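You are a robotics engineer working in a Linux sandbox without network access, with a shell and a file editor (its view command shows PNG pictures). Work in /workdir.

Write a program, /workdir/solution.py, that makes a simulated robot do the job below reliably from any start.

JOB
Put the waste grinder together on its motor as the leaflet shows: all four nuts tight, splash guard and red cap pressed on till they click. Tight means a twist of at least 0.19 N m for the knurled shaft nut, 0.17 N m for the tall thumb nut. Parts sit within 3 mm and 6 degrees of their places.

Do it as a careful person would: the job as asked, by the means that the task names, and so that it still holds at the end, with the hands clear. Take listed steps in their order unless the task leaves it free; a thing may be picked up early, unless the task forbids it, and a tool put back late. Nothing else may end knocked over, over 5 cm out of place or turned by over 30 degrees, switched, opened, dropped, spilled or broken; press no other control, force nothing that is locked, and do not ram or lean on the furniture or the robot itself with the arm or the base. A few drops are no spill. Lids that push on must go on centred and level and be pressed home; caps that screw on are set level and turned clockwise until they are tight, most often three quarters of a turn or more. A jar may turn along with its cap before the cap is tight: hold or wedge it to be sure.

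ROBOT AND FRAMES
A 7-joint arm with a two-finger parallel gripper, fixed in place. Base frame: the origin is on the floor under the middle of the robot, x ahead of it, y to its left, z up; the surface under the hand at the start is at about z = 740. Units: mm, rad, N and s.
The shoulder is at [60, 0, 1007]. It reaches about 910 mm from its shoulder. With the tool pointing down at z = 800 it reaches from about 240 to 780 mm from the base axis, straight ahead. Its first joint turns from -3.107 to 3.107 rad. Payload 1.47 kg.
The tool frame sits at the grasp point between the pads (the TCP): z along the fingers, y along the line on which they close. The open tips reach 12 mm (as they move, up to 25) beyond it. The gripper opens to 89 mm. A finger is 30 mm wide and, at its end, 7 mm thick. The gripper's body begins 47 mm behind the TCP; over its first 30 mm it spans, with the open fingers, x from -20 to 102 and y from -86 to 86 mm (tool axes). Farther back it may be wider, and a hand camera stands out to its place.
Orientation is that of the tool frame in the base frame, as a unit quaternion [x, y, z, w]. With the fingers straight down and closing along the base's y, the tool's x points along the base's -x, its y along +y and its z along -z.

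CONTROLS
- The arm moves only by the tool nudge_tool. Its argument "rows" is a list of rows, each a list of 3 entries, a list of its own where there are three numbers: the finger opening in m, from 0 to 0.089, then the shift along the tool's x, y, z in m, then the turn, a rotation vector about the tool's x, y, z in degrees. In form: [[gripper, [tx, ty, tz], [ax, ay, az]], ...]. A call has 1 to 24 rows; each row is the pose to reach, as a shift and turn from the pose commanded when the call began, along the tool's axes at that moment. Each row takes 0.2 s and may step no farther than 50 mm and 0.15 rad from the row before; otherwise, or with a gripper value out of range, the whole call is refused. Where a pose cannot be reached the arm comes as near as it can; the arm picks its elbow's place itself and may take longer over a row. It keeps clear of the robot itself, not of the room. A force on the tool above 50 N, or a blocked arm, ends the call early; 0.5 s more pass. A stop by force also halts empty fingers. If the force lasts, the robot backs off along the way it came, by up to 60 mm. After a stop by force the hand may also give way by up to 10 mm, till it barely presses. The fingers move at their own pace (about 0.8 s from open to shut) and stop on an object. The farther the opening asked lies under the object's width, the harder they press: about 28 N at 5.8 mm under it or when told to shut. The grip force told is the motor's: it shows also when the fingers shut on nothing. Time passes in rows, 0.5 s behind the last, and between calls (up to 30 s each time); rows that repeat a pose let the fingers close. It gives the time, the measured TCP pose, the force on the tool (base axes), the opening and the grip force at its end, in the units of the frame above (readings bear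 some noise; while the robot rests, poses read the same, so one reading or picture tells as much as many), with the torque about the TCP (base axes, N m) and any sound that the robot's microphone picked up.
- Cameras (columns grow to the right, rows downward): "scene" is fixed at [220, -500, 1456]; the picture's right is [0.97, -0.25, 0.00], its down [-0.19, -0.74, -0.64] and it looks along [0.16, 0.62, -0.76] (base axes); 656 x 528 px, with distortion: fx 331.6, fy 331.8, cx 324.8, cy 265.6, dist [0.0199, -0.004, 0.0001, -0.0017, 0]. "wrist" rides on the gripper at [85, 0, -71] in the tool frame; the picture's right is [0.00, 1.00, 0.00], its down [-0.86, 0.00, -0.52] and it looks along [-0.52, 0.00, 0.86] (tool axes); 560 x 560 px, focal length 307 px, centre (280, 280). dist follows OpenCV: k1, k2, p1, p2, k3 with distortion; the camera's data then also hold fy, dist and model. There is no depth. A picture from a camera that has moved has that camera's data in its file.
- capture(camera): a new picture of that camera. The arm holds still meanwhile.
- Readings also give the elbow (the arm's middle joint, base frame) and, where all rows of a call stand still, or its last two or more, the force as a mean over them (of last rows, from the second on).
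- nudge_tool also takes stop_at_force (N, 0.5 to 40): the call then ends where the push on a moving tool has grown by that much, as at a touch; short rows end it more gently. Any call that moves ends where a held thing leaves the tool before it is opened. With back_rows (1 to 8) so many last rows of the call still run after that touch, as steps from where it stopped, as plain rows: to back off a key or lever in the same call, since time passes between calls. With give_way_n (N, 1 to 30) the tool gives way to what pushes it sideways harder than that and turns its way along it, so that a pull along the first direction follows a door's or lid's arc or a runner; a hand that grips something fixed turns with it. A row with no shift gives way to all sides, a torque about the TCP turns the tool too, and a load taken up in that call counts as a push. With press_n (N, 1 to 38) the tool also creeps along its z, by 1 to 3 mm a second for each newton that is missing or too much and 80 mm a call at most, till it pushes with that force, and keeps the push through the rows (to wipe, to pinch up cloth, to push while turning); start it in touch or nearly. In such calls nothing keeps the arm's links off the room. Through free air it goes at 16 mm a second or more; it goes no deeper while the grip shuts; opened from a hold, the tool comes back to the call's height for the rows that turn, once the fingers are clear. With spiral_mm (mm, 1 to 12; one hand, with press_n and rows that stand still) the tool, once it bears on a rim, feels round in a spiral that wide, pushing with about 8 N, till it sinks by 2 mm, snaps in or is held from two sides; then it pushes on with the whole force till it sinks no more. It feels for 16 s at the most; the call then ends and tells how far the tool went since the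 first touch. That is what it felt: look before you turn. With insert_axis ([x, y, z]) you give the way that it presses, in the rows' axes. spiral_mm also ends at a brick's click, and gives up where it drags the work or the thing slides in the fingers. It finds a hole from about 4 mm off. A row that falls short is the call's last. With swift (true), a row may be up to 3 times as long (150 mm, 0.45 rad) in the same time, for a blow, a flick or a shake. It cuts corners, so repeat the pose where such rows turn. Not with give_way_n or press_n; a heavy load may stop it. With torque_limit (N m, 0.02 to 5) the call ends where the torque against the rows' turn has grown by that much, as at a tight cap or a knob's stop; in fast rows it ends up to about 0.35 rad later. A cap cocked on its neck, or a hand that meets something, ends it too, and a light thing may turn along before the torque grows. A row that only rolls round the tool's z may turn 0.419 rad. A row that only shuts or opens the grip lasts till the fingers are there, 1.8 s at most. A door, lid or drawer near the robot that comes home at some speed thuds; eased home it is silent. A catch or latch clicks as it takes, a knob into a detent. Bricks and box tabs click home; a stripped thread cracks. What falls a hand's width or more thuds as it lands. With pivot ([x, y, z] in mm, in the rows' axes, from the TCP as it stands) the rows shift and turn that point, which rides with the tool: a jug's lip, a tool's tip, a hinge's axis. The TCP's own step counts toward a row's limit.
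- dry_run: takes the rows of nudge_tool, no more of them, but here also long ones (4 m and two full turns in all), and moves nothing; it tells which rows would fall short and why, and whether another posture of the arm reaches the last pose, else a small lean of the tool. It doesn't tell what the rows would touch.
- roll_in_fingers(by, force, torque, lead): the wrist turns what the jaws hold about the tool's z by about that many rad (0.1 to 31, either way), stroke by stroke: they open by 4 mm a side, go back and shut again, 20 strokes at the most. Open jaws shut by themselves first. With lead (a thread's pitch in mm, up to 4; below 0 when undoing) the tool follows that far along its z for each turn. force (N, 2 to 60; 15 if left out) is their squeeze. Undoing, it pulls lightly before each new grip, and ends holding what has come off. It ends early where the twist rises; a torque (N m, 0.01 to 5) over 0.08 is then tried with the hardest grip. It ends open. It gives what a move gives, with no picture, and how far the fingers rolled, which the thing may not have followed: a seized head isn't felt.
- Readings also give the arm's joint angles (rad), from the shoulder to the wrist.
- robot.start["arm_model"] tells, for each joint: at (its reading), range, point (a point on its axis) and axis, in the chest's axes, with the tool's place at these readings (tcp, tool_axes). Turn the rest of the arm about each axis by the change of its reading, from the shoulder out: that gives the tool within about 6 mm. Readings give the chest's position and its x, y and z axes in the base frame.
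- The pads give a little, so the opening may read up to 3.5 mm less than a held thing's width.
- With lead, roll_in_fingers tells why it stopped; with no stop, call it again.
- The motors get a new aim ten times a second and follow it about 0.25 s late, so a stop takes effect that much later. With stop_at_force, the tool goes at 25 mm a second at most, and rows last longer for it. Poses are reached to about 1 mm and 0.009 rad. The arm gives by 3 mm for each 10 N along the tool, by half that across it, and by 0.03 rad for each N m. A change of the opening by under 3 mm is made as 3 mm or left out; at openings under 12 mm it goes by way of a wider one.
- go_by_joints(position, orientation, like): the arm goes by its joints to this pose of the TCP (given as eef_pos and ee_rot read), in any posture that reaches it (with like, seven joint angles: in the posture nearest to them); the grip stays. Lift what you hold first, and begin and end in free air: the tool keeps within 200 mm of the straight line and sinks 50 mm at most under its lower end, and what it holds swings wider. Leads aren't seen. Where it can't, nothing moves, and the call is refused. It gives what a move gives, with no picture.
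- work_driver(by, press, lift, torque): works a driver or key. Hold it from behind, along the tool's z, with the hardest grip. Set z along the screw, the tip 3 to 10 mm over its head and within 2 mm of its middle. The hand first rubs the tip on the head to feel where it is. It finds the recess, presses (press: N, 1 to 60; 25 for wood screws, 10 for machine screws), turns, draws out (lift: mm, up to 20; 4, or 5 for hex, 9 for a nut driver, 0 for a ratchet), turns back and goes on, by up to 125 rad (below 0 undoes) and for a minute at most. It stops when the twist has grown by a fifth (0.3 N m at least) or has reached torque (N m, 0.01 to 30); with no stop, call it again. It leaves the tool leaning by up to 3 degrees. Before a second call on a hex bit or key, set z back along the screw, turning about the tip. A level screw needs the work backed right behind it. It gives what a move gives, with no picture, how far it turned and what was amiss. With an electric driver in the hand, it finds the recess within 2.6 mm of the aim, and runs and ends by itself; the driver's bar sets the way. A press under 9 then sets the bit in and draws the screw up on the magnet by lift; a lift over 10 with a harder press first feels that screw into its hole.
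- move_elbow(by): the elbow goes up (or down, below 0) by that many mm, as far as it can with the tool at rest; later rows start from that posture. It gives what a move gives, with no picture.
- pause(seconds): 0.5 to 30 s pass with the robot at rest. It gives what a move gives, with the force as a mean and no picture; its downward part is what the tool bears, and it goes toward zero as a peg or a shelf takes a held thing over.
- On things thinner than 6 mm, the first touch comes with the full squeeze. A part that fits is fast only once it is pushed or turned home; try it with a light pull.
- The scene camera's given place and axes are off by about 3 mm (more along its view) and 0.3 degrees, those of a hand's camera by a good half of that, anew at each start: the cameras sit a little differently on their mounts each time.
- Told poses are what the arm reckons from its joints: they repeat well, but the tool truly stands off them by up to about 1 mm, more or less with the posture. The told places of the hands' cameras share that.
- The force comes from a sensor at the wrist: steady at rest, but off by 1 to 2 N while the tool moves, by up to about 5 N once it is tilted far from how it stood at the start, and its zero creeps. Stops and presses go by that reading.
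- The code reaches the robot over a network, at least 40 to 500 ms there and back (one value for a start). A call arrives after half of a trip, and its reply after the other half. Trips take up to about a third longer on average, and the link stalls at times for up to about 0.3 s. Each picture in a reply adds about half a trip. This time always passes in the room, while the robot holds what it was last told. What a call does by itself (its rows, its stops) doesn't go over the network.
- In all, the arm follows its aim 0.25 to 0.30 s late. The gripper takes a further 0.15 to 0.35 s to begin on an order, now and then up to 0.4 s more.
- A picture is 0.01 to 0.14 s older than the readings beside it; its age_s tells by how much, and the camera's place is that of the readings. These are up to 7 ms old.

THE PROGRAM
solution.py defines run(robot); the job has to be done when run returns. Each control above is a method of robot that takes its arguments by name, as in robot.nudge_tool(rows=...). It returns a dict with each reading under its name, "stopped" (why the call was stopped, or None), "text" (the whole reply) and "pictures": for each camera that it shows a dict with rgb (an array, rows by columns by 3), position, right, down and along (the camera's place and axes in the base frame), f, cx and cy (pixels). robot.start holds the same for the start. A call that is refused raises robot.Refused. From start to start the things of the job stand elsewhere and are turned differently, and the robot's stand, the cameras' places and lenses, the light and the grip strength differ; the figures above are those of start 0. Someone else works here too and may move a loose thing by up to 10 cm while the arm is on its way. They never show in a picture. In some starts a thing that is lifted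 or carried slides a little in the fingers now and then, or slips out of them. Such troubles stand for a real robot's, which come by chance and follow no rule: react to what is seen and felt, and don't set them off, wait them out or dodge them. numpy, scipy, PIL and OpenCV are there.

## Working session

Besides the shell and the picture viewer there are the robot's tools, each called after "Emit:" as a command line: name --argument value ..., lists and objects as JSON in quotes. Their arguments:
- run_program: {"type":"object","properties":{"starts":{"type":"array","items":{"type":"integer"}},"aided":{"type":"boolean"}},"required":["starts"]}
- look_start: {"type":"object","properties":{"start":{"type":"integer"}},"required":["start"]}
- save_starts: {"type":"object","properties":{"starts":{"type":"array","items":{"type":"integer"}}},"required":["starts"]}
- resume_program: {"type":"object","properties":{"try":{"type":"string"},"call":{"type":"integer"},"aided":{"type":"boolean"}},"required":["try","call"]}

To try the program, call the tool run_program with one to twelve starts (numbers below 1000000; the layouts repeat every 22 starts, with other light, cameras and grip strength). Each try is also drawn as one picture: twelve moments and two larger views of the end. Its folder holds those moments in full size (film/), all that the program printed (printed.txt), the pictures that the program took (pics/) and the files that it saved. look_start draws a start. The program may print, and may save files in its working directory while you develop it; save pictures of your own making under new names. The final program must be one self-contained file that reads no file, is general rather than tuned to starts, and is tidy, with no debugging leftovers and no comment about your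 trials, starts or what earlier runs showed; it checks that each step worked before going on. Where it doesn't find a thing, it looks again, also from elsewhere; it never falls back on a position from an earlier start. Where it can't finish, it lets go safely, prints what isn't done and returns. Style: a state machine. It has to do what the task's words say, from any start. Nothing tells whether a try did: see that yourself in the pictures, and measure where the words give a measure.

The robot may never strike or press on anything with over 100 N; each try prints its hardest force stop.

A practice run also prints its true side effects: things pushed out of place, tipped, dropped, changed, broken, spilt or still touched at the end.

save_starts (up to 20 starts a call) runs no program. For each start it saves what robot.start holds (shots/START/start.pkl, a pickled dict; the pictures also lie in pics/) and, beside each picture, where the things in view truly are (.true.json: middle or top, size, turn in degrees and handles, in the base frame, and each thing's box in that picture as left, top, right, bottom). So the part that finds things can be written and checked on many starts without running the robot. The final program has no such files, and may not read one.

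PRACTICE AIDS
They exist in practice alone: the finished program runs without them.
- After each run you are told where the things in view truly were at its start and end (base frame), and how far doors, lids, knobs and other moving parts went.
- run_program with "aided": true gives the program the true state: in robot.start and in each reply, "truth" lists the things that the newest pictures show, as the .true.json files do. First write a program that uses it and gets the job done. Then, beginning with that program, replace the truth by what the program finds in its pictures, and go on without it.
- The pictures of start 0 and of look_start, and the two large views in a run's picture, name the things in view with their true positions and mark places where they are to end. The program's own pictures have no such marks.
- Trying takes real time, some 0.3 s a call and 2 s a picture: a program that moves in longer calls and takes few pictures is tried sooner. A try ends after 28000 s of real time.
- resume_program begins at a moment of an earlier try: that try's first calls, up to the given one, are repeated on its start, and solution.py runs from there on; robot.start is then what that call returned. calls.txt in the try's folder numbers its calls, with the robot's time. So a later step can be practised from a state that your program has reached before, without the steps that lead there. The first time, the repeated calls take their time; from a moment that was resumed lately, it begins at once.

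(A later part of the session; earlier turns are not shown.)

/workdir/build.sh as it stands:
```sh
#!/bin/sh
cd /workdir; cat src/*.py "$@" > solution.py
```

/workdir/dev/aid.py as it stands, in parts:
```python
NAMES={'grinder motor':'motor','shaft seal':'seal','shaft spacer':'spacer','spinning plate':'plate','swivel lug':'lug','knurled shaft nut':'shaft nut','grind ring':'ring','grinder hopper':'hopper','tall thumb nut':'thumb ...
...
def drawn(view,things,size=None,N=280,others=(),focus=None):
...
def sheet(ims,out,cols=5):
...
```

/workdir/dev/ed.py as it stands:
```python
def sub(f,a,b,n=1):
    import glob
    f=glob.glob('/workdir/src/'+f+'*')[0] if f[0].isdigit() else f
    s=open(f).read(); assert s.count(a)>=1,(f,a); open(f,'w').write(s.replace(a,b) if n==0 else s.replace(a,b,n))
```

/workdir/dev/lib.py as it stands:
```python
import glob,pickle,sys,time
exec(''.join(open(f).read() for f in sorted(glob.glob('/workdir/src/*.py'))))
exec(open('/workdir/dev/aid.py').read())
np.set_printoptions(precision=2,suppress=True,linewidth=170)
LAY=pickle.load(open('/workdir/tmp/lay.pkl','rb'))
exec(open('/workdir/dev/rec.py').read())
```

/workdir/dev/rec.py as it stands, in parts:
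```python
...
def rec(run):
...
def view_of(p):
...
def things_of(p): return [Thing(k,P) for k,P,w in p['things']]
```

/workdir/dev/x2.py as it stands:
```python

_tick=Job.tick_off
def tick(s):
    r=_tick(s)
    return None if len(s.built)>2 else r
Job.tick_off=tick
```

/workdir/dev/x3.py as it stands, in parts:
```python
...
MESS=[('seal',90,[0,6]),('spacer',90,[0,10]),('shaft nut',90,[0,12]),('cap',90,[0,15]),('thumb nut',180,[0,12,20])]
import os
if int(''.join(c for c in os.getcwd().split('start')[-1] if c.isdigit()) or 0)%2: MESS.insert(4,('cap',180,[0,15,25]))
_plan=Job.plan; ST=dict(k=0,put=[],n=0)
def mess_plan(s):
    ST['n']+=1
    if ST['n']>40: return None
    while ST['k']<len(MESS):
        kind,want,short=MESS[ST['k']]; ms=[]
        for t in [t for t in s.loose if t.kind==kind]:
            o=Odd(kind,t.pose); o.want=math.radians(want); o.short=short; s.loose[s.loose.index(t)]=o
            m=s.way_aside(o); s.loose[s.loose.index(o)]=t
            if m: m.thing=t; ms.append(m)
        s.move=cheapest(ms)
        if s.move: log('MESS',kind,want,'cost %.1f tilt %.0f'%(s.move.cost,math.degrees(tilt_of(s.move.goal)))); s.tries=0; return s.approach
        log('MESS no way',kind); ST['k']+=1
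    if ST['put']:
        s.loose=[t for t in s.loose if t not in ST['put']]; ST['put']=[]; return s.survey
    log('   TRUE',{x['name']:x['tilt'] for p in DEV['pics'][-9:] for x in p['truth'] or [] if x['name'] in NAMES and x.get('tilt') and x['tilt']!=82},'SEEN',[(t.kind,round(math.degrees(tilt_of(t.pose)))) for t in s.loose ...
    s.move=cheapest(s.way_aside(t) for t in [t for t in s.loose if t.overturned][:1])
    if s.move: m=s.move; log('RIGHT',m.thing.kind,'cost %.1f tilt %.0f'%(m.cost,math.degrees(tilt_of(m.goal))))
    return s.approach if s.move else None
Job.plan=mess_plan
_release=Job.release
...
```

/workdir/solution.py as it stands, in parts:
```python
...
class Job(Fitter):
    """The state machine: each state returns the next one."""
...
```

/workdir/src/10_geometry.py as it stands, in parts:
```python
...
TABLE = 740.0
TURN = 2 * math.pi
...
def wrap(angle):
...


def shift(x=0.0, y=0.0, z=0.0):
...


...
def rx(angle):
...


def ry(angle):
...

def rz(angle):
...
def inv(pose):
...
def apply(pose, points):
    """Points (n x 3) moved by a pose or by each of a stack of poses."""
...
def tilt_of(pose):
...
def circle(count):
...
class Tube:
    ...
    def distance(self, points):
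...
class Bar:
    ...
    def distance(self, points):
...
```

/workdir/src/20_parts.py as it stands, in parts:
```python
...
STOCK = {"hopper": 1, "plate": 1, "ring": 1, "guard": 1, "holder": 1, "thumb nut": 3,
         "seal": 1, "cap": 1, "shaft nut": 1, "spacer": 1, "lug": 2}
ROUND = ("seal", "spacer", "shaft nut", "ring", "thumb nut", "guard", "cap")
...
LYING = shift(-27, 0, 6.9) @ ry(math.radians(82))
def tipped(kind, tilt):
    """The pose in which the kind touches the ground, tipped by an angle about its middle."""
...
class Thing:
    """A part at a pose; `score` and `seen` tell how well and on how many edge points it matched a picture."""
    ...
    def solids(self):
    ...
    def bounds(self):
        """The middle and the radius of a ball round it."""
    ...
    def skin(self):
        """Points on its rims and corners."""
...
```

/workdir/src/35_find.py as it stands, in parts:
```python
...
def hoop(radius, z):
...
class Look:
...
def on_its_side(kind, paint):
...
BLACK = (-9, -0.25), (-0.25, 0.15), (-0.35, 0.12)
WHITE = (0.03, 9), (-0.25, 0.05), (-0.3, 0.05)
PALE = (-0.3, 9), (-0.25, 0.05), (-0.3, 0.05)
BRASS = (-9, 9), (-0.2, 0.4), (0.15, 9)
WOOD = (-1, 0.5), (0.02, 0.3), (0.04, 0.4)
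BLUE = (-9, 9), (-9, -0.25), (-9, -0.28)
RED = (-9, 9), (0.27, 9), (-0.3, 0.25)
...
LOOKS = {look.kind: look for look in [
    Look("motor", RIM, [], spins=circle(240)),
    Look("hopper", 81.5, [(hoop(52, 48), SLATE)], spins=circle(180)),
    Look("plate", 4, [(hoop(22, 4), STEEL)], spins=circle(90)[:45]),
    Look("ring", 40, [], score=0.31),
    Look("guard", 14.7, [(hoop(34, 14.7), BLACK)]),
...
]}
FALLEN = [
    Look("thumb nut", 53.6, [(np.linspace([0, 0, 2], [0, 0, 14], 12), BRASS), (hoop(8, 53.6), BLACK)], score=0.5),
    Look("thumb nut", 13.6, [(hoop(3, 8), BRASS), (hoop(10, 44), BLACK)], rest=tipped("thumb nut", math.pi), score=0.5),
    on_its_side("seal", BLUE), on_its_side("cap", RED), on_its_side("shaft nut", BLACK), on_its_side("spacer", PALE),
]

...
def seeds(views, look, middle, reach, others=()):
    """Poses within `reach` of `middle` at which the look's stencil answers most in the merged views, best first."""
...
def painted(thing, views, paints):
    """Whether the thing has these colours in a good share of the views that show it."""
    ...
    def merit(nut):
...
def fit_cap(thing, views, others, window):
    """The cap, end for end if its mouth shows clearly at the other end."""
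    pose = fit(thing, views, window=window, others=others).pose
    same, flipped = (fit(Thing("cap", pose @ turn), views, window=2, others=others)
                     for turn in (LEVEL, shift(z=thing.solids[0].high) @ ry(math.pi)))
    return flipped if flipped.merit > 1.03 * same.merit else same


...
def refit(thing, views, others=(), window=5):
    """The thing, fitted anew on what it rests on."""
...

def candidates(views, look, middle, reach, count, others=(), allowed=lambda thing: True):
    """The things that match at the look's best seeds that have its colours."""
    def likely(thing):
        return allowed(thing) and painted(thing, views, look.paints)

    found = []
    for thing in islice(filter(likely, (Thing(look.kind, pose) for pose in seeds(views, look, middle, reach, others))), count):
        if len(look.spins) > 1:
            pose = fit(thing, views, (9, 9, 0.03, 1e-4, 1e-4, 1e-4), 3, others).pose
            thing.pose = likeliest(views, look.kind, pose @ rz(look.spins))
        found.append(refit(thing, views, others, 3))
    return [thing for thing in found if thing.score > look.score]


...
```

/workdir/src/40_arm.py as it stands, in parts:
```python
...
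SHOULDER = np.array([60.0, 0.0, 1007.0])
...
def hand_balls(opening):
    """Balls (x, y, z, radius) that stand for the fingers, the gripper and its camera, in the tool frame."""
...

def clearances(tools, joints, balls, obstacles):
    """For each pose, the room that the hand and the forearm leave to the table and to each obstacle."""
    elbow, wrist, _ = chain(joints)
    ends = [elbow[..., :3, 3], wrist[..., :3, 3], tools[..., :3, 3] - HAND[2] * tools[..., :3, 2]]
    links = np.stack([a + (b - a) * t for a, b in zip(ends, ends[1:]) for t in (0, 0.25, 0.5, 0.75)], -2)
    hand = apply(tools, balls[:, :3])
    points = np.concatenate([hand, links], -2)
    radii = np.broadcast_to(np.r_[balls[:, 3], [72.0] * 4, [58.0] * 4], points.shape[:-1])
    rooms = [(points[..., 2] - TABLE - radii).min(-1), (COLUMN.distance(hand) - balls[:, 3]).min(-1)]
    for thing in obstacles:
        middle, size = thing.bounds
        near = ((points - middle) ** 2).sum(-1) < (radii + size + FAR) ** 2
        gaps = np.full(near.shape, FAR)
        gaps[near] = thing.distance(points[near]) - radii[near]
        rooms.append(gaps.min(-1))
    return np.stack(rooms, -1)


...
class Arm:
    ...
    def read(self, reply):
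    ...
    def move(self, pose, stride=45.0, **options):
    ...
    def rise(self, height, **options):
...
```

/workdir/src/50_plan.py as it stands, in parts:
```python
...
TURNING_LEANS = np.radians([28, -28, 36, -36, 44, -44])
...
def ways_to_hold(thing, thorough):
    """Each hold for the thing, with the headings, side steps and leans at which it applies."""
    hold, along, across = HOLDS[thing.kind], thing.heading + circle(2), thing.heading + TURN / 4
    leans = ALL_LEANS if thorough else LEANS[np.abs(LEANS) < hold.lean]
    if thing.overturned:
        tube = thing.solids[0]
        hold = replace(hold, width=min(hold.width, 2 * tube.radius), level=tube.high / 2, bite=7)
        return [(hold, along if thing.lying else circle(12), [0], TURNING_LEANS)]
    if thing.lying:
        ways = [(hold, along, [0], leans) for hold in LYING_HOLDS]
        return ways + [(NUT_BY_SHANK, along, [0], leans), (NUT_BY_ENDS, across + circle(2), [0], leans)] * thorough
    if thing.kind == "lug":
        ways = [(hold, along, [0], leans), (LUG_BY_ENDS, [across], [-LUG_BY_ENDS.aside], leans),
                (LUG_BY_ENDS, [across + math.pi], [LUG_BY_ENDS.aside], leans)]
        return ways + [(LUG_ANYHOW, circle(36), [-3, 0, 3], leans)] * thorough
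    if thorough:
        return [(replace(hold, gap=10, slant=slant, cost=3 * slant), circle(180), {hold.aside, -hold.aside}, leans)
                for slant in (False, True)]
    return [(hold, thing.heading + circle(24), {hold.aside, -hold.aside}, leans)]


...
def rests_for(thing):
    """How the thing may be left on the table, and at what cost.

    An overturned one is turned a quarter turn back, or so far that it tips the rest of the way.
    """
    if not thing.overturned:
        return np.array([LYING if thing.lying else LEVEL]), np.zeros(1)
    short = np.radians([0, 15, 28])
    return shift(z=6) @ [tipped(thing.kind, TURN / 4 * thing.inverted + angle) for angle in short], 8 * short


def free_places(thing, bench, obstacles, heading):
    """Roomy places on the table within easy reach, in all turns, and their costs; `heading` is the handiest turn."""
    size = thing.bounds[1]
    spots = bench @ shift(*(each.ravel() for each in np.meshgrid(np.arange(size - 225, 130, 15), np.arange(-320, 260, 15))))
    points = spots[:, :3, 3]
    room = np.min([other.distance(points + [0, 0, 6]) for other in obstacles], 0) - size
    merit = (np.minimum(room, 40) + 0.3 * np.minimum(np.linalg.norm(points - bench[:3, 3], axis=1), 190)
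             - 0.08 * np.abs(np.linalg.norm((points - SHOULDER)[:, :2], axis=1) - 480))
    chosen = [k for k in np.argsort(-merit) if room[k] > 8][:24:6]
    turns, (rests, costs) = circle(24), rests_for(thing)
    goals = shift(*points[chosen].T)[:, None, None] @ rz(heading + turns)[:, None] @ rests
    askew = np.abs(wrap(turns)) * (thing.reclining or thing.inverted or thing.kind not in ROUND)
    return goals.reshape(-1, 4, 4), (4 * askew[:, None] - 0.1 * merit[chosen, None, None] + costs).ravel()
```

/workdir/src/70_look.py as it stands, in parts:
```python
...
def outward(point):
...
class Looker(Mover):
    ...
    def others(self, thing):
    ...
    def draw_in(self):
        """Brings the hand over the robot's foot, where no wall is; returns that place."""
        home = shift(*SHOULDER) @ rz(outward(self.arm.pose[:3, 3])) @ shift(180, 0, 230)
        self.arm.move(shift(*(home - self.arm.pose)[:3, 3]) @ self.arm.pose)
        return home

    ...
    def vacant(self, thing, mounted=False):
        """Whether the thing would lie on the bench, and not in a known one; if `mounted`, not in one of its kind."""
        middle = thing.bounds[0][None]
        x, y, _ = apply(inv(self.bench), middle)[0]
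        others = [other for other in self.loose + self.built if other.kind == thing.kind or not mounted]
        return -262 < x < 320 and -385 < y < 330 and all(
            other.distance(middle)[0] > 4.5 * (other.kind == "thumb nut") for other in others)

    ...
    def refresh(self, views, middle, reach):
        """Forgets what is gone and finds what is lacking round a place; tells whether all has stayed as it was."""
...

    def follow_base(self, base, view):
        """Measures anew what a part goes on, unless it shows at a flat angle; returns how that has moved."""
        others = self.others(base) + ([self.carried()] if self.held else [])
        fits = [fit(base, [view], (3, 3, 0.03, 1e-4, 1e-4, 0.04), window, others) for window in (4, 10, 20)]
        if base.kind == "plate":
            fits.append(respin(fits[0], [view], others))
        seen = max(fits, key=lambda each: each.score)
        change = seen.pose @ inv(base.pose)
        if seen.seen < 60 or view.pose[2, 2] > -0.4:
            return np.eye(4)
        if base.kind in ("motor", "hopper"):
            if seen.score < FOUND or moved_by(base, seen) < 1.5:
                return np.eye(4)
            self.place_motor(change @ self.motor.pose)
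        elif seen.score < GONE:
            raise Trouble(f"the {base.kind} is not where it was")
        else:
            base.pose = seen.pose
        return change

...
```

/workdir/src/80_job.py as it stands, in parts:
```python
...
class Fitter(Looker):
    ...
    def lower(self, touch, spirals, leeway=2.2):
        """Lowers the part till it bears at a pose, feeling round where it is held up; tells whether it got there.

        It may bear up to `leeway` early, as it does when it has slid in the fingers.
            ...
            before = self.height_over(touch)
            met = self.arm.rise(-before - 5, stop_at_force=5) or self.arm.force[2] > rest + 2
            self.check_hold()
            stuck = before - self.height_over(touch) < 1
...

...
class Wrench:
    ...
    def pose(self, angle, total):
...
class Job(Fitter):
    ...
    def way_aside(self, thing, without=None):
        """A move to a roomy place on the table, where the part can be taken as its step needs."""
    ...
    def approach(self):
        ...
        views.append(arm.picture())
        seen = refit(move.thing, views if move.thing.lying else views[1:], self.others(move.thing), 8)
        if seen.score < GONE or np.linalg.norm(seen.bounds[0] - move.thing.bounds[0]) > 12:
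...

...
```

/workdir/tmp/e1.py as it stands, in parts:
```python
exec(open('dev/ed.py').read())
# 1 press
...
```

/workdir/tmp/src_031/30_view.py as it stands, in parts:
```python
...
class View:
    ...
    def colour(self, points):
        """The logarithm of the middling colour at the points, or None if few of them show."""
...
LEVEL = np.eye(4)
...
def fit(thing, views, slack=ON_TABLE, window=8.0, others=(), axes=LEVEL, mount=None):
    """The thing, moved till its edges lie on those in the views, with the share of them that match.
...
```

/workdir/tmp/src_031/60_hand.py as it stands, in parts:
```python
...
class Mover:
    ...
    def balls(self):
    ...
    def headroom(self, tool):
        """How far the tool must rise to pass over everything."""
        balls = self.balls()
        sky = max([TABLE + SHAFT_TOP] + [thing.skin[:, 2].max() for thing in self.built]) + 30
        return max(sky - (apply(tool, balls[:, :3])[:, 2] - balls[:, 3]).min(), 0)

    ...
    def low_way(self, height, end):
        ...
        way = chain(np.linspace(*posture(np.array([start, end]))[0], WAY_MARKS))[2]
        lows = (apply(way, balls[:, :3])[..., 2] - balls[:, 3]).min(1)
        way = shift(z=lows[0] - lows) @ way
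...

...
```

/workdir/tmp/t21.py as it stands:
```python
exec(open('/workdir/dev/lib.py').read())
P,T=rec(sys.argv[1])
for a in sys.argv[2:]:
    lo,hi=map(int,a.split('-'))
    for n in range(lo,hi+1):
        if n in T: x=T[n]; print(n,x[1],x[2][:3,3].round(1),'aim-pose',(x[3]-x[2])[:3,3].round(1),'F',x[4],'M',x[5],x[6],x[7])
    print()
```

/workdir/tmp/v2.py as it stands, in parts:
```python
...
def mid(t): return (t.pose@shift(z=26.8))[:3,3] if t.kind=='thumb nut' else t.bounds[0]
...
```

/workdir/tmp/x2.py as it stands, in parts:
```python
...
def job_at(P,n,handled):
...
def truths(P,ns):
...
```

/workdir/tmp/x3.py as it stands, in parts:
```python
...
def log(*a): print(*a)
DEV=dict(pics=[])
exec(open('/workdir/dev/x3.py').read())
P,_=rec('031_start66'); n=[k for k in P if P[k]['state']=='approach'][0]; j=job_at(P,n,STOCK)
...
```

View /workdir/tmp/a.png

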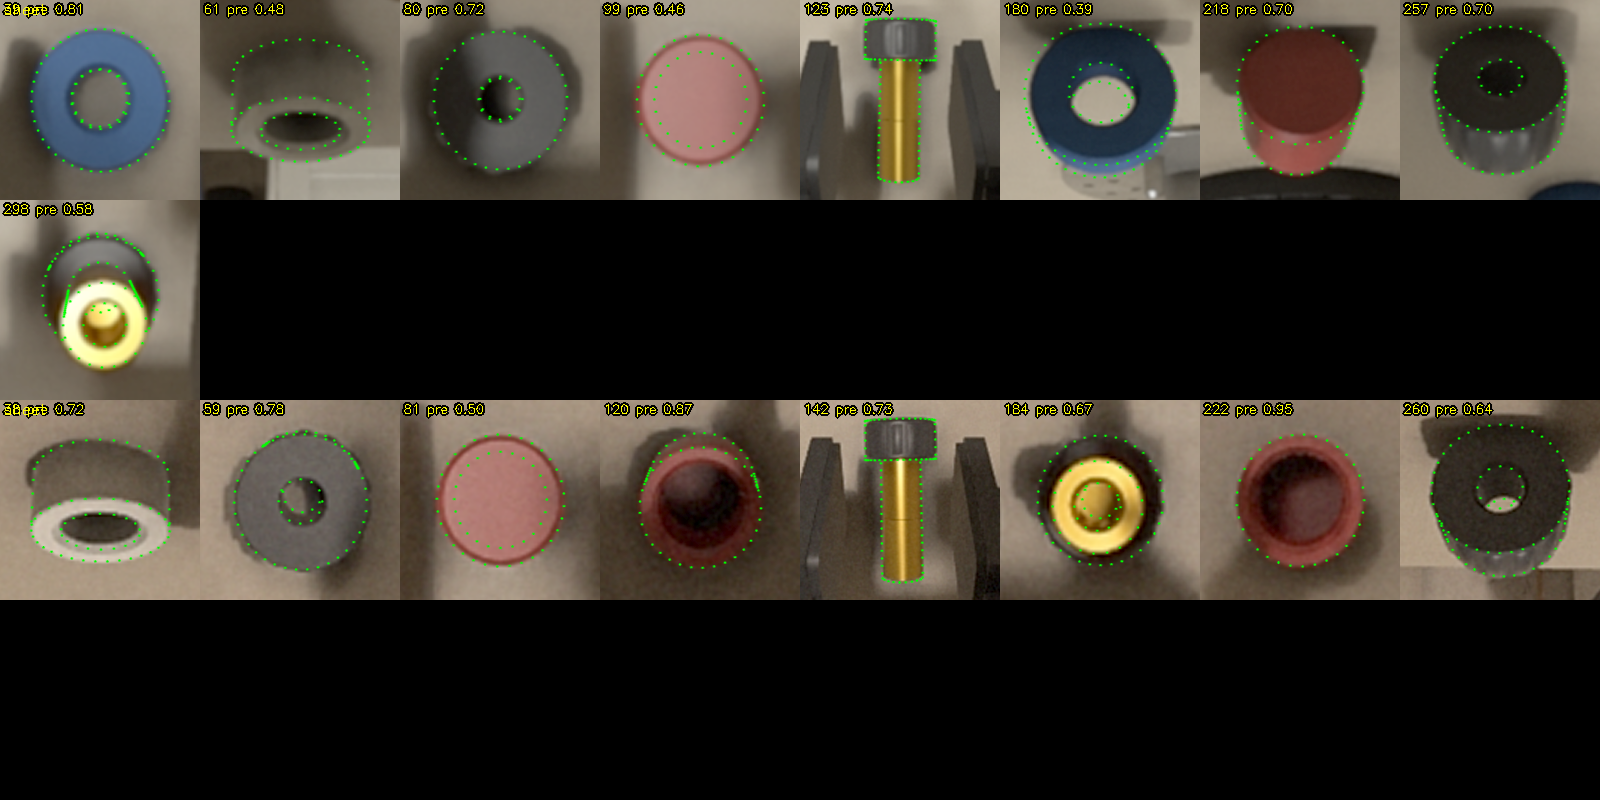

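```bash
cd /workdir; cat > tmp/e2.py <<'EOF'
exec(open('dev/ed.py').read())
sub('35','shift(z=thing.solids[0].high) @ ry(math.pi)))','shift(z=thing.solids[0].high) @ rx(math.pi)))')
sub('50','''        return [(hold, along if thing.lying else circle(12), [0], TURNING_LEANS)]
''','''        return [(hold, along if thing.lying else circle(12), [0], each) for each in (TURNING_LEANS, leans)]
''')
sub('50','''    An overturned one is turned a quarter turn back, or so far that it tips the rest of the way.
    """
    if not thing.overturned:
        return np.array([LYING if thing.lying else LEVEL]), np.zeros(1)
    short = np.radians([0, 15, 28])
    return shift(z=6) @ [tipped(thing.kind, TURN / 4 * thing.inverted + angle) for angle in short], 8 * short
''','''    An overturned one is turned back by a quarter turn, or so far that it tips the rest of the way, if there is room.
    """
    if not thing.overturned:
        return np.array([LYING if thing.lying else LEVEL]), np.zeros(1)
    short = np.radians([0, 15, 28, 90])
    return shift(z=6) @ [tipped(thing.kind, TURN / 4 * thing.inverted + angle) for angle in short], 8 * short
''')
sub('50','''    askew = np.abs(wrap(turns)) * (thing.reclining or thing.inverted or thing.kind not in ROUND)
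    return goals.reshape(-1, 4, 4), (4 * askew[:, None] - 0.1 * merit[chosen, None, None] + costs).ravel()
''','''    askew = np.abs(wrap(turns))[:, None] * ((np.abs(rests[:, 2, 2]) < 0.7) | (thing.kind not in ROUND))
    return goals.reshape(-1, 4, 4), (4 * askew - 0.1 * merit[chosen, None, None] + costs).ravel()
''')
sub('80','''            met = self.arm.rise(-before - 5, stop_at_force=5) or self.arm.force[2] > rest + 2
''','''            depth = min(before + 5, lowest(self.arm.aim, hand_balls(self.arm.opening)) - TABLE - 1)
            met = self.arm.rise(-depth, stop_at_force=5) or self.arm.force[2] > rest + 2
''')
sub('40','''def clearances(''','''def lowest(tools, balls):
    return (apply(tools, balls[:, :3])[..., 2] - balls[:, 3]).min(-1)


def clearances(''')
sub('60','''        balls = self.balls()
        sky =''','''        sky =''')
sub('60','max(sky - (apply(tool, balls[:, :3])[:, 2] - balls[:, 3]).min(), 0)','max(sky - lowest(tool, self.balls()), 0)')
sub('60','lows = (apply(way, balls[:, :3])[..., 2] - balls[:, 3]).min(1)','lows = lowest(way, balls)')
EOF
python3 tmp/e2.py
cat > tmp/x4.py <<'EOF'
import sys; sys.argv=sys.argv[:1]
exec(open('/workdir/tmp/x2.py').read())
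for r in ('032_start22','032_start25','032_start30','032_start31'):
    P,_=rec(r); S=[k for k in P if P[k]['state']=='survey']
    for first in ({'032_start22':[9],'032_start25':[18,-9],'032_start30':[9],'032_start31':[-9]}[r]):
        ns=S[first:][:9]; V=[view_of(P[k]) for k in ns]; j=job_at(P,ns[0],STOCK); j.loose=[t for t in j.loose if not t.overturned]; j.refresh(V,(j.bench@shift(30,-30))[:3,3],440)
        for t in j.loose:
            if not t.overturned: continue
            t0=time.time(); m=j.way_aside(t); end=m and m.goal@inv(m.thing.pose)@m.tool
            print(r,t.kind,'%.2f'%t.score,round(math.degrees(tilt_of(t.pose))),m and ('cost %.1f'%m.cost,'lean %.0f -> %.0f'%(math.degrees(math.asin(m.tool[2,0])),math.degrees(math.asin(end[2,0]))),'tilt %.0f'%math.degrees(tilt_of(m.goal))),'%.0fs'%(time.time()-t0))
EOF
python3 tmp/x4.py; python3 tmp/t21.py 032_start31 0-24 | cut -c1-120
```

```text
032_start22 seal 0.59 90 ('cost 0.5', 'lean -44 -> 18', 'tilt 28') 5s
032_start22 cap 0.65 90 ('cost 1.2', 'lean -44 -> 31', 'tilt 15') 5s
032_start22 shaft nut 0.60 90 ('cost 3.4', 'lean -28 -> 34', 'tilt 28') 5s
032_start25 thumb nut 0.71 180 ('cost 2.6', 'lean 44 -> -31', 'tilt 105') 5s
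032_start25 cap 0.52 180 ('cost 1.3', 'lean 44 -> -31', 'tilt 105') 5s
032_start25 shaft nut 0.64 90 ('cost 1.1', 'lean 36 -> -26', 'tilt 28') 5s
032_start25 cap 0.57 180 ('cost 1.1', 'lean -36 -> 26', 'tilt 118') 5s
032_start30 thumb nut 0.69 180 ('cost 2.8', 'lean 36 -> -26', 'tilt 118') 6s
032_start30 cap 0.75 90 ('cost 2.3', 'lean -28 -> 34', 'tilt 28') 4s
032_start30 shaft nut 0.76 90 ('cost 3.2', 'lean 28 -> -34', 'tilt 28') 4s
032_start30 spacer 0.53 90 None 0s
032_start31 seal 0.69 90 ('cost 0.8', 'lean -28 -> 34', 'tilt 28') 4s
032_start31 shaft nut 0.61 90 ('cost 4.8', 'lean 0 -> 0', 'tilt 90') 3s
032_start31 spacer 0.59 90 ('cost 0.6', 'lean 36 -> -26', 'tilt 28') 5s
0 0.0 [  18.4  414.9 1133.2] aim-pose [0. 0. 0.] F [0. 0. 0.] M [0. 0. 0.] 88.9 0.1
1 2.7 [  40.7  198.7 1228.2] aim-pose [-22.3 216.2 -95. ] F [ 0.  -0.3  0.1] M [0.03 0.01 0.01] 88.9 0.2
2 6.6 [  41.7  197.4 1228.7] aim-pose [  0.3 -18.3   8.3] F [ 0.1 -0.1  0.1] M [0.02 0.01 0.  ] 88.9 0.1
3 7.6 [  41.4  197.6 1228.9] aim-pose [  2.6 -19.8   8.9] F [-0.1 -0.1  0.1] M [ 0.01 -0.01  0.  ] 88.9 0.1
4 9.4 [  39.7  198.8 1227.8] aim-pose [  4.3 -21.   10. ] F [0.1 0.1 0. ] M [-0.02  0.02  0.  ] 88.9 0.1
5 10.4 [  39.7  198.9 1227.8] aim-pose [  2.3 -19.8   9.2] F [-0.1  0.2  0.1] M [-0.02 -0.03  0.  ] 88.9 0.0
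7 15.4 [  40.4  197.9 1228.8] aim-pose [  1.6 -18.8   8.2] F [0.2 0.1 0.2] M [0.   0.02 0.  ] 88.9 0.0
8 16.3 [  40.3  198.1 1228.7] aim-pose [  2.1 -19.8   8.7] F [0. 0. 0.] M [0. 0. 0.] 88.9 0.0
9 17.1 [  40.   199.1 1228. ] aim-pose [  2.4 -20.8   9.4] F [-0.2  0.2  0.1] M [-0.03 -0.02 -0.01] 88.9 0.1
10 18.0 [  40.2  199.  1228. ] aim-pose [  1.8 -19.9   9. ] F [0.  0.  0.1] M [ 0.   -0.01 -0.01] 88.9 0.1
12 22.8 [  43.2  200.5 1227.5] aim-pose [ -1.2 -21.4   9.5] F [-0.1  0.   0.3] M [0. 0. 0.] 88.9 0.1
13 23.7 [  43.3  200.6 1227.5] aim-pose [  2.4 -19.3   8.9] F [-0.1  0.1  0.1] M [-0.02 -0.01  0.  ] 88.9 0.0
14 27.5 [  40.2  197.8 1229.3] aim-pose [  5.5 -16.5   7.1] F [ 0.1 -0.1  0. ] M [0.01 0.02 0.  ] 88.9 0.1
15 28.4 [  40.3  197.6 1229.3] aim-pose [  2.4 -19.7   8.3] F [-0.2  0.1  0.1] M [-0.02 -0.03  0.  ] 88.9 0.1
16 29.6 [  40.3  198.5 1228.2] aim-pose [  2.4 -20.6   9.4] F [ 0.   0.1 -0.1] M [-0.01 -0.01  0.01] 88.9 0.1
17 30.4 [  40.4  198.5 1228.1] aim-pose [  1.6 -19.4   8.9] F [-0.1 -0.1 -0.1] M [ 0.02 -0.02  0.01] 88.9 0.1
19 34.7 [  42.7  198.  1228.7] aim-pose [ -0.7 -18.9   8.3] F [-0.2 -0.2  0.1] M [ 0.03 -0.03  0.01] 88.9 0.0
20 35.6 [  42.7  198.  1228.6] aim-pose [ -0.3 -19.7   8.8] F [-0.2 -0.1  0. ] M [ 0.02 -0.02  0.  ] 88.9 0.0
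21 36.4 [  42.4  198.9 1227.8] aim-pose [  0.  -20.6   9.6] F [-0.1 -0.2  0. ] M [ 0.03 -0.01 -0.01] 88.9 0.1
22 37.3 [  42.4  198.9 1227.8] aim-pose [ -0.4 -19.8   9.2] F [ 0.  -0.2 -0.1] M [0.03 0.   0.  ] 88.9 0.1
24 44.7 [345.5 484.7 945.1] aim-pose [-303.5 -305.6  291.9] F [ 0.   0.2 -0.1] M [-0.03 -0.01  0.  ] 88.9 0.1
```

```bash
cd /workdir; cat > tmp/e2.py <<'EOF'
exec(open('dev/ed.py').read())
sub('70','''        home = shift(*SHOULDER) @ rz(outward(self.arm.pose[:3, 3])) @ shift(180, 0, 230)
''','''        home = rz(math.atan2(self.arm.pose[1, 3], self.arm.pose[0, 3])) @ shift(240, 0, SHOULDER[2] + 230)
''')
EOF
python3 tmp/e2.py
cat > tmp/x4.py <<'EOF'
import sys; sys.argv=sys.argv[:1]
exec(open('/workdir/tmp/x2.py').read())
ims=[]
for r,first,kinds in (('032_start25',-9,['cap']),('032_start30',9,['spacer']),('032_start31',-9,['cap','thumb nut'])):
    P,_=rec(r); S=[k for k in P if P[k]['state']=='survey']
    ns=S[first:][:9]; V=[view_of(P[k]) for k in ns]; j=job_at(P,ns[0],STOCK); j.loose=[t for t in j.loose if not t.overturned]
    print(r,[(t.kind,mid(t).round()) for t in j.loose if t.kind in kinds])
    for kind in kinds:
        print('  true',{(tuple(t['centre']),t.get('tilt')) for t in truths(P,ns) if NAMES[t['name']]==kind})
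        for look in [LOOKS[kind]]+[l for l in FALLEN if l.kind==kind]:
            look=replace(look,score=.3)
            for t in candidates(V,look,(j.bench@shift(30,-30))[:3,3],440,4,j.obstacles,j.vacant): print('  ',kind,look.level,'%.2f/%d'%(t.score,t.seen),mid(t),round(math.degrees(tilt_of(t.pose))),round(math.degrees(t.heading)))
    if r.endswith('30'):
        j.refresh(V,(j.bench@shift(30,-30))[:3,3],440); t=[t for t in j.loose if t.kind=='spacer'][0]
        print([(o.kind,round(o.distance(t.skin).min())) for o in j.others(t) if o.distance(t.skin).min()<60])
EOF
python3 tmp/x4.py
```

```text
032_start25 []
  true {((423.0, -173.0, 751.0), 90)}
   cap 18.6 0.57/424 [ 424.04 -172.37  749.3 ] 180 0
   cap 11 0.54/316 [ 424.02 -172.81  751.  ] 90 76
032_start30 []
  true {((397.0, -191.0, 751.0), 90)}
   spacer 10 0.42/369 [ 393.42 -190.81  745.  ] 0 0
   spacer 11 0.36/94 [245.69 172.69 751.  ] 90 -6
   spacer 11 0.53/420 [ 342.13 -274.06  751.  ] 90 0
   spacer 11 0.32/128 [247.27 161.96 751.  ] 90 3
   spacer 11 0.40/263 [481.26  86.51 751.  ] 90 23
[('holder', -3), ('thumb nut', 13)]
032_start31 [('thumb nut', array([585., 457., 751.])), ('thumb nut', array([171., 388., 751.]))]
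  true {((535.0, 409.0, 751.0), 90)}
   cap 18.6 0.56/378 [534.95 408.84 749.29] 0 0
   cap 11 0.54/430 [535.51 408.54 750.99] 90 164
  true {((501.0, 189.0, 767.0), 180), ((170.0, 389.0, 750.0), 82), ((587.0, 459.0, 750.0), 82)}
```

```bash
cd /workdir; cat > tmp/x4.py <<'EOF'
import sys; sys.argv=sys.argv[:1]
exec(open('/workdir/tmp/x2.py').read())
ims=[]
for r,first in (('032_start30',9),('032_start30',18),('032_start31',-9),('032_start31',9)):
    P,_=rec(r); S=[k for k in P if P[k]['state']=='survey']
    ns=S[first:][:9]; V=[view_of(P[k]) for k in ns]; j=job_at(P,ns[0],STOCK); j.loose=[t for t in j.loose if not t.overturned and t.kind!='spacer']
    t=[t for t in truths(P,ns) if 'spacer' in t['name']][0]; look=FALLEN[-1]
    c=max((fit(Thing('spacer',shift(*t['centre'][:2],TABLE)@rz(a)@look.rest),V,window=3,others=j.obstacles) for a in circle(16)[:8]),key=lambda x:x.score)
    print(r,'true fit %.2f/%d'%(c.score,c.seen),painted(c,V,look.paints),'upright %.2f'%fit(Thing('spacer',shift(*t['centre'][:2],TABLE)),V,window=3).score)
    sd=[Thing('spacer',p) for p in seeds(V,look,(j.bench@shift(30,-30))[:3,3],440,j.obstacles)]
    ok=[s for s in sd if j.vacant(s) and painted(s,V,look.paints)]
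    print('  rank',[k for k,s in enumerate(sd) if np.linalg.norm(mid(s)-mid(c))<8],[k for k,s in enumerate(ok) if np.linalg.norm(mid(s)-mid(c))<8],len(ok))
    around=hoop(c.bounds[1]+8,TABLE)+c.bounds[0]*[1,1,0]
    for v in V:
        a,b=v.colour(apply(c.pose,look.paints[0][0])),v.colour(around)
        if a is not None and b is not None: rr=a-b; print('     ',np.r_[rr.mean(),-np.diff(rr)],end=''); ims.append(drawn(v,[c],N=130))
    print()
sheet(ims,'tmp/a.png',10)
EOF
python3 tmp/x4.py
```

```text
032_start30 true fit 0.73/326 True upright 0.38
  rank [81] [27] 160
      [ 0.53 -0.06 -0.07]      [ 0.32 -0.06 -0.09]      [ 0.25 -0.06 -0.08]      [ 0.56 -0.07 -0.1 ]      [ 0.22 -0.08 -0.09]      [ 0.02 -0.04 -0.05]
032_start30 true fit 0.67/380 True upright 0.35
  rank [21, 79] [1] 170
      [ 0.34 -0.06 -0.07]      [ 0.53 -0.07 -0.07]      [ 0.32 -0.08 -0.08]      [ 0.25 -0.1  -0.08]      [-0.48  0.01  0.02]      [-0.16 -0.03 -0.03]
032_start31 true fit 0.59/261 True upright 0.37
  rank [2] [0] 146
      [-0.04 -0.04 -0.06]      [ 0.39 -0.07 -0.09]      [ 0.53 -0.07 -0.11]
032_start31 true fit 0.73/260 True upright 0.34
  rank [0] [0] 138
      [ 0.22 -0.06 -0.08]      [ 0.39 -0.06 -0.1 ]      [ 0.56 -0.07 -0.13]
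```

View /workdir/tmp/a.png

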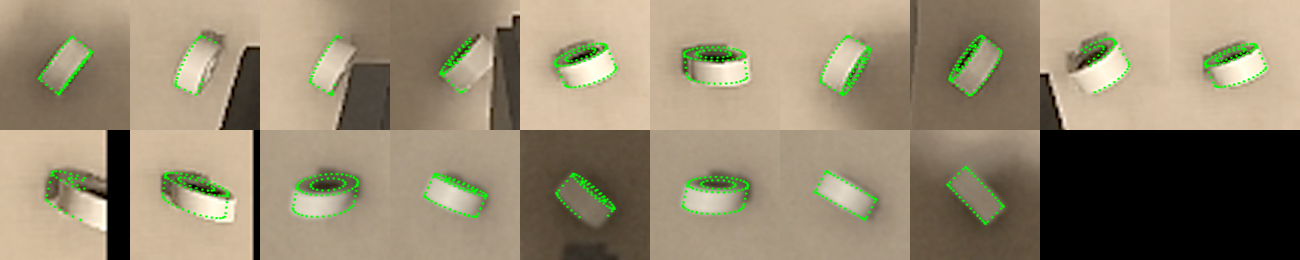

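```bash
cd /workdir; cat > tmp/e2.py <<'EOF'
exec(open('dev/ed.py').read())
sub('35','PALE = (-0.3, 9), (-0.25, 0.05), (-0.3, 0.05)\n','')
sub('35','''    on_its_side("seal", BLUE), on_its_side("cap", RED), on_its_side("shaft nut", BLACK), on_its_side("spacer", PALE),
]''','''    *[on_its_side(kind, paint) for kind, paint in ROLLERS.items()],
]''')
sub('35','''FALLEN = [''','''ROLLERS = {"seal": BLUE, "cap": RED, "shaft nut": BLACK, "spacer": WHITE}
FALLEN = [''')
sub('35','''def candidates(''','''def fit_rest(thing, views, others):
    """A part that can roll, standing or on its side, if that suits the views clearly better than the way it seemed."""
    foot = shift(*thing.bounds[0][:2], TABLE)
    poses = [thing.pose, foot, *(foot @ rz(circle(16)[:8]) @ tipped(thing.kind, TURN / 4))]
    fits = [refit(Thing(thing.kind, pose), views, others) for pose in poses]
    return max(fits, key=lambda each: each.merit * (1.08 if each is fits[0] else 1))


def candidates(''')
sub('70','''        return -262 < x < 320 and''','''        if thing.overturned and min(other.distance(thing.skin).min() for other in others) < -2:
            return False
        return -262 < x < 320 and''')
sub('70','''    def follow_base(''','''    def recognise(self, thing, views):
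        """The thing as it shows from the hand's way down; one that has been in the fingers may have rolled over."""
        if thing.kind in ROLLERS and thing.kind in self.handled and thing.skin[:, 2].min() < TABLE + 5:
            thing, others = fit_rest(thing, views, self.others(thing)), self.others(thing)
        else:
            others = self.others(thing)
        return refit(thing, views if thing.lying else views[-1:], others, 8)

    def follow_base(''')
sub('70','''        if thing.kind in ROLLERS and thing.kind in self.handled and thing.skin[:, 2].min() < TABLE + 5:
            thing, others = fit_rest(thing, views, self.others(thing)), self.others(thing)
        else:
            others = self.others(thing)
''','''        others = self.others(thing)
        if thing.kind in ROLLERS and thing.kind in self.handled and thing.skin[:, 2].min() < TABLE + 5:
            thing = fit_rest(thing, views, others)
''')
sub('80','seen = refit(move.thing, views if move.thing.lying else views[1:], self.others(move.thing), 8)','seen = self.recognise(move.thing, views)')
EOF
python3 tmp/e2.py; python3 tmp/x4.py | grep -v "^    "
cat > tmp/x5.py <<'EOF'
exec(open('/workdir/dev/lib.py').read())
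for r in sorted(glob.glob('runs/032_*')):
    P,_=rec(r[5:]); ns=[k for k,p in P.items() if p['state']=='approach' and p['target'][0] in ROLLERS]
    for a,b in zip(ns,ns[1:]):
        if b-a>3: continue
        p=P[b]; kind,pose=p['target'][:2]; others=[t for t in things_of(p) if t.kind!=kind]; V=[view_of(P[a]),view_of(p)]
        T=[t for t in p['truth'] if NAMES.get(t['name'])==kind]; o=[]; c=Thing(kind,pose).bounds[0]; foot=shift(c[0]+1,c[1]-1,TABLE)
        for start in (pose,foot,foot@rz(1)@tipped(kind,TURN/4),foot@tipped(kind,math.pi)):
            if kind!='cap' and tilt_of(start)>3: continue
            f=fit_rest(Thing(kind,start),V,others); o.append('%d/%d(%.2f)'%(round(math.degrees(tilt_of(f.pose))),round(math.degrees(f.heading))*f.lying,f.score))
        print(r[5:],b,kind,'true',T and (T[0].get('tilt'),T[0]['yaw']),*o)
EOF
python3 tmp/x5.py
```

```text
032_start30 true fit 0.73/326 True upright 0.38
  rank [81] [9] 56
032_start30 true fit 0.67/380 True upright 0.35
  rank [21, 79] [0] 79
032_start31 true fit 0.59/261 True upright 0.37
  rank [2] [0] 46
032_start31 true fit 0.73/260 True upright 0.34
  rank [0] [0] 47
032_start22 39 seal true (0, -108.0) 0/0(0.82) 0/0(0.82) 0/0(0.82)
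032_start22 61 spacer true (0, -5.0) 0/0(0.54) 0/0(0.54) 0/0(0.54)
032_start22 80 shaft nut true (0, 90.0) 0/0(0.68) 0/0(0.68) 0/0(0.68)
032_start22 99 cap true (0, 41.0) 0/0(0.74) 0/0(0.74) 0/0(0.74) 0/0(0.74)
032_start22 180 seal true (90, -42.0) 90/52(0.43) 90/51(0.42) 90/51(0.42)
032_start22 218 cap true (90, 75.0) 90/166(0.76) 90/166(0.74) 90/166(0.74) 90/166(0.74)
032_start22 257 shaft nut true (90, -67.0) 90/24(0.70) 90/24(0.70) 90/24(0.70)
032_start25 38 spacer true (0, 95.0) 0/0(0.62) 0/0(0.63) 0/0(0.63)
032_start25 59 shaft nut true (0, -59.0) 0/0(0.80) 0/0(0.80) 0/0(0.80)
032_start25 81 cap true (0, 8.0) 0/0(0.77) 0/0(0.77) 0/0(0.77) 0/0(0.77)
032_start25 120 cap true (180, 93.0) 180/0(0.79) 180/0(0.77) 180/0(0.77) 180/0(0.78)
032_start25 222 cap true (180, 164.0) 180/0(0.77) 180/0(0.76) 180/0(0.76) 180/0(0.78)
032_start25 260 shaft nut true (90, -85.0) 90/3(0.65) 90/3(0.65) 90/3(0.65)
032_start30 38 spacer true (0, -89.0) 0/0(0.85) 0/0(0.85) 0/0(0.85)
032_start30 59 shaft nut true (0, -100.0) 0/0(0.73) 0/0(0.72) 0/0(0.72)
032_start30 78 cap true (0, -99.0) 0/0(0.63) 0/0(0.64) 90/35(0.55) 0/0(0.64)
032_start30 176 cap true (90, -79.0) 90/-169(0.67) 90/-169(0.67) 90/-169(0.67) 90/-169(0.67)
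032_start31 52 seal true (0, -143.0) 0/0(0.74) 0/0(0.74) 0/0(0.74)
032_start31 71 spacer true (0, 80.0) 0/0(0.77) 0/0(0.77) 0/0(0.77)
032_start31 92 shaft nut true (0, -107.0) 0/0(0.64) 0/0(0.63) 0/0(0.63)
032_start31 112 cap true (0, -43.0) 90/114(0.52) 0/0(0.55) 0/0(0.55) 0/0(0.53)
```

```bash
cd /workdir; cat > tmp/e2.py <<'EOF'
exec(open('dev/ed.py').read())
sub('35','each.merit * (1.08 if each is fits[0] else 1)','each.score * (1.05 if each is fits[0] else 1)')
s=open('dev/x3.py').read()
a=s.index('MESS=[('); b=s.index('_plan=Job.plan')
s=s[:a]+'''import os
MESS=[('seal',90,[0,6]),('shaft nut',90,[0,12]),('shaft nut',180,[0,15,25]),('cap',90,[0,15])] if os.getcwd().endswith('start88') else []
'''+s[b:]
a=s.index("    log('   TRUE'"); b=s.index('Job.plan=mess_plan')
s=s[:a]+'    return _plan(s)\n'+s[b:]
s=s.replace("    if ST['n']>40: return None\n","")
open('dev/x4.py','w').write(s)
EOF
python3 tmp/e2.py; ./build.sh dev/aid.py dev/log.py dev/x4.py; python3 -c "
import solution"; rm -f log.txt; grep -n "def show" -A2 dev/log.py | head -3; rm -rf tmp/src_033; cp -r src tmp/src_033
```

```text
36:def show(things,txt,**k):
37-    DEV['ims'].append(label(drawn(DEV['view'],things,others=things,N=200,**k),'%d %s'%(DEV['n']-1,txt)))
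38-def wrapstate(name):
```

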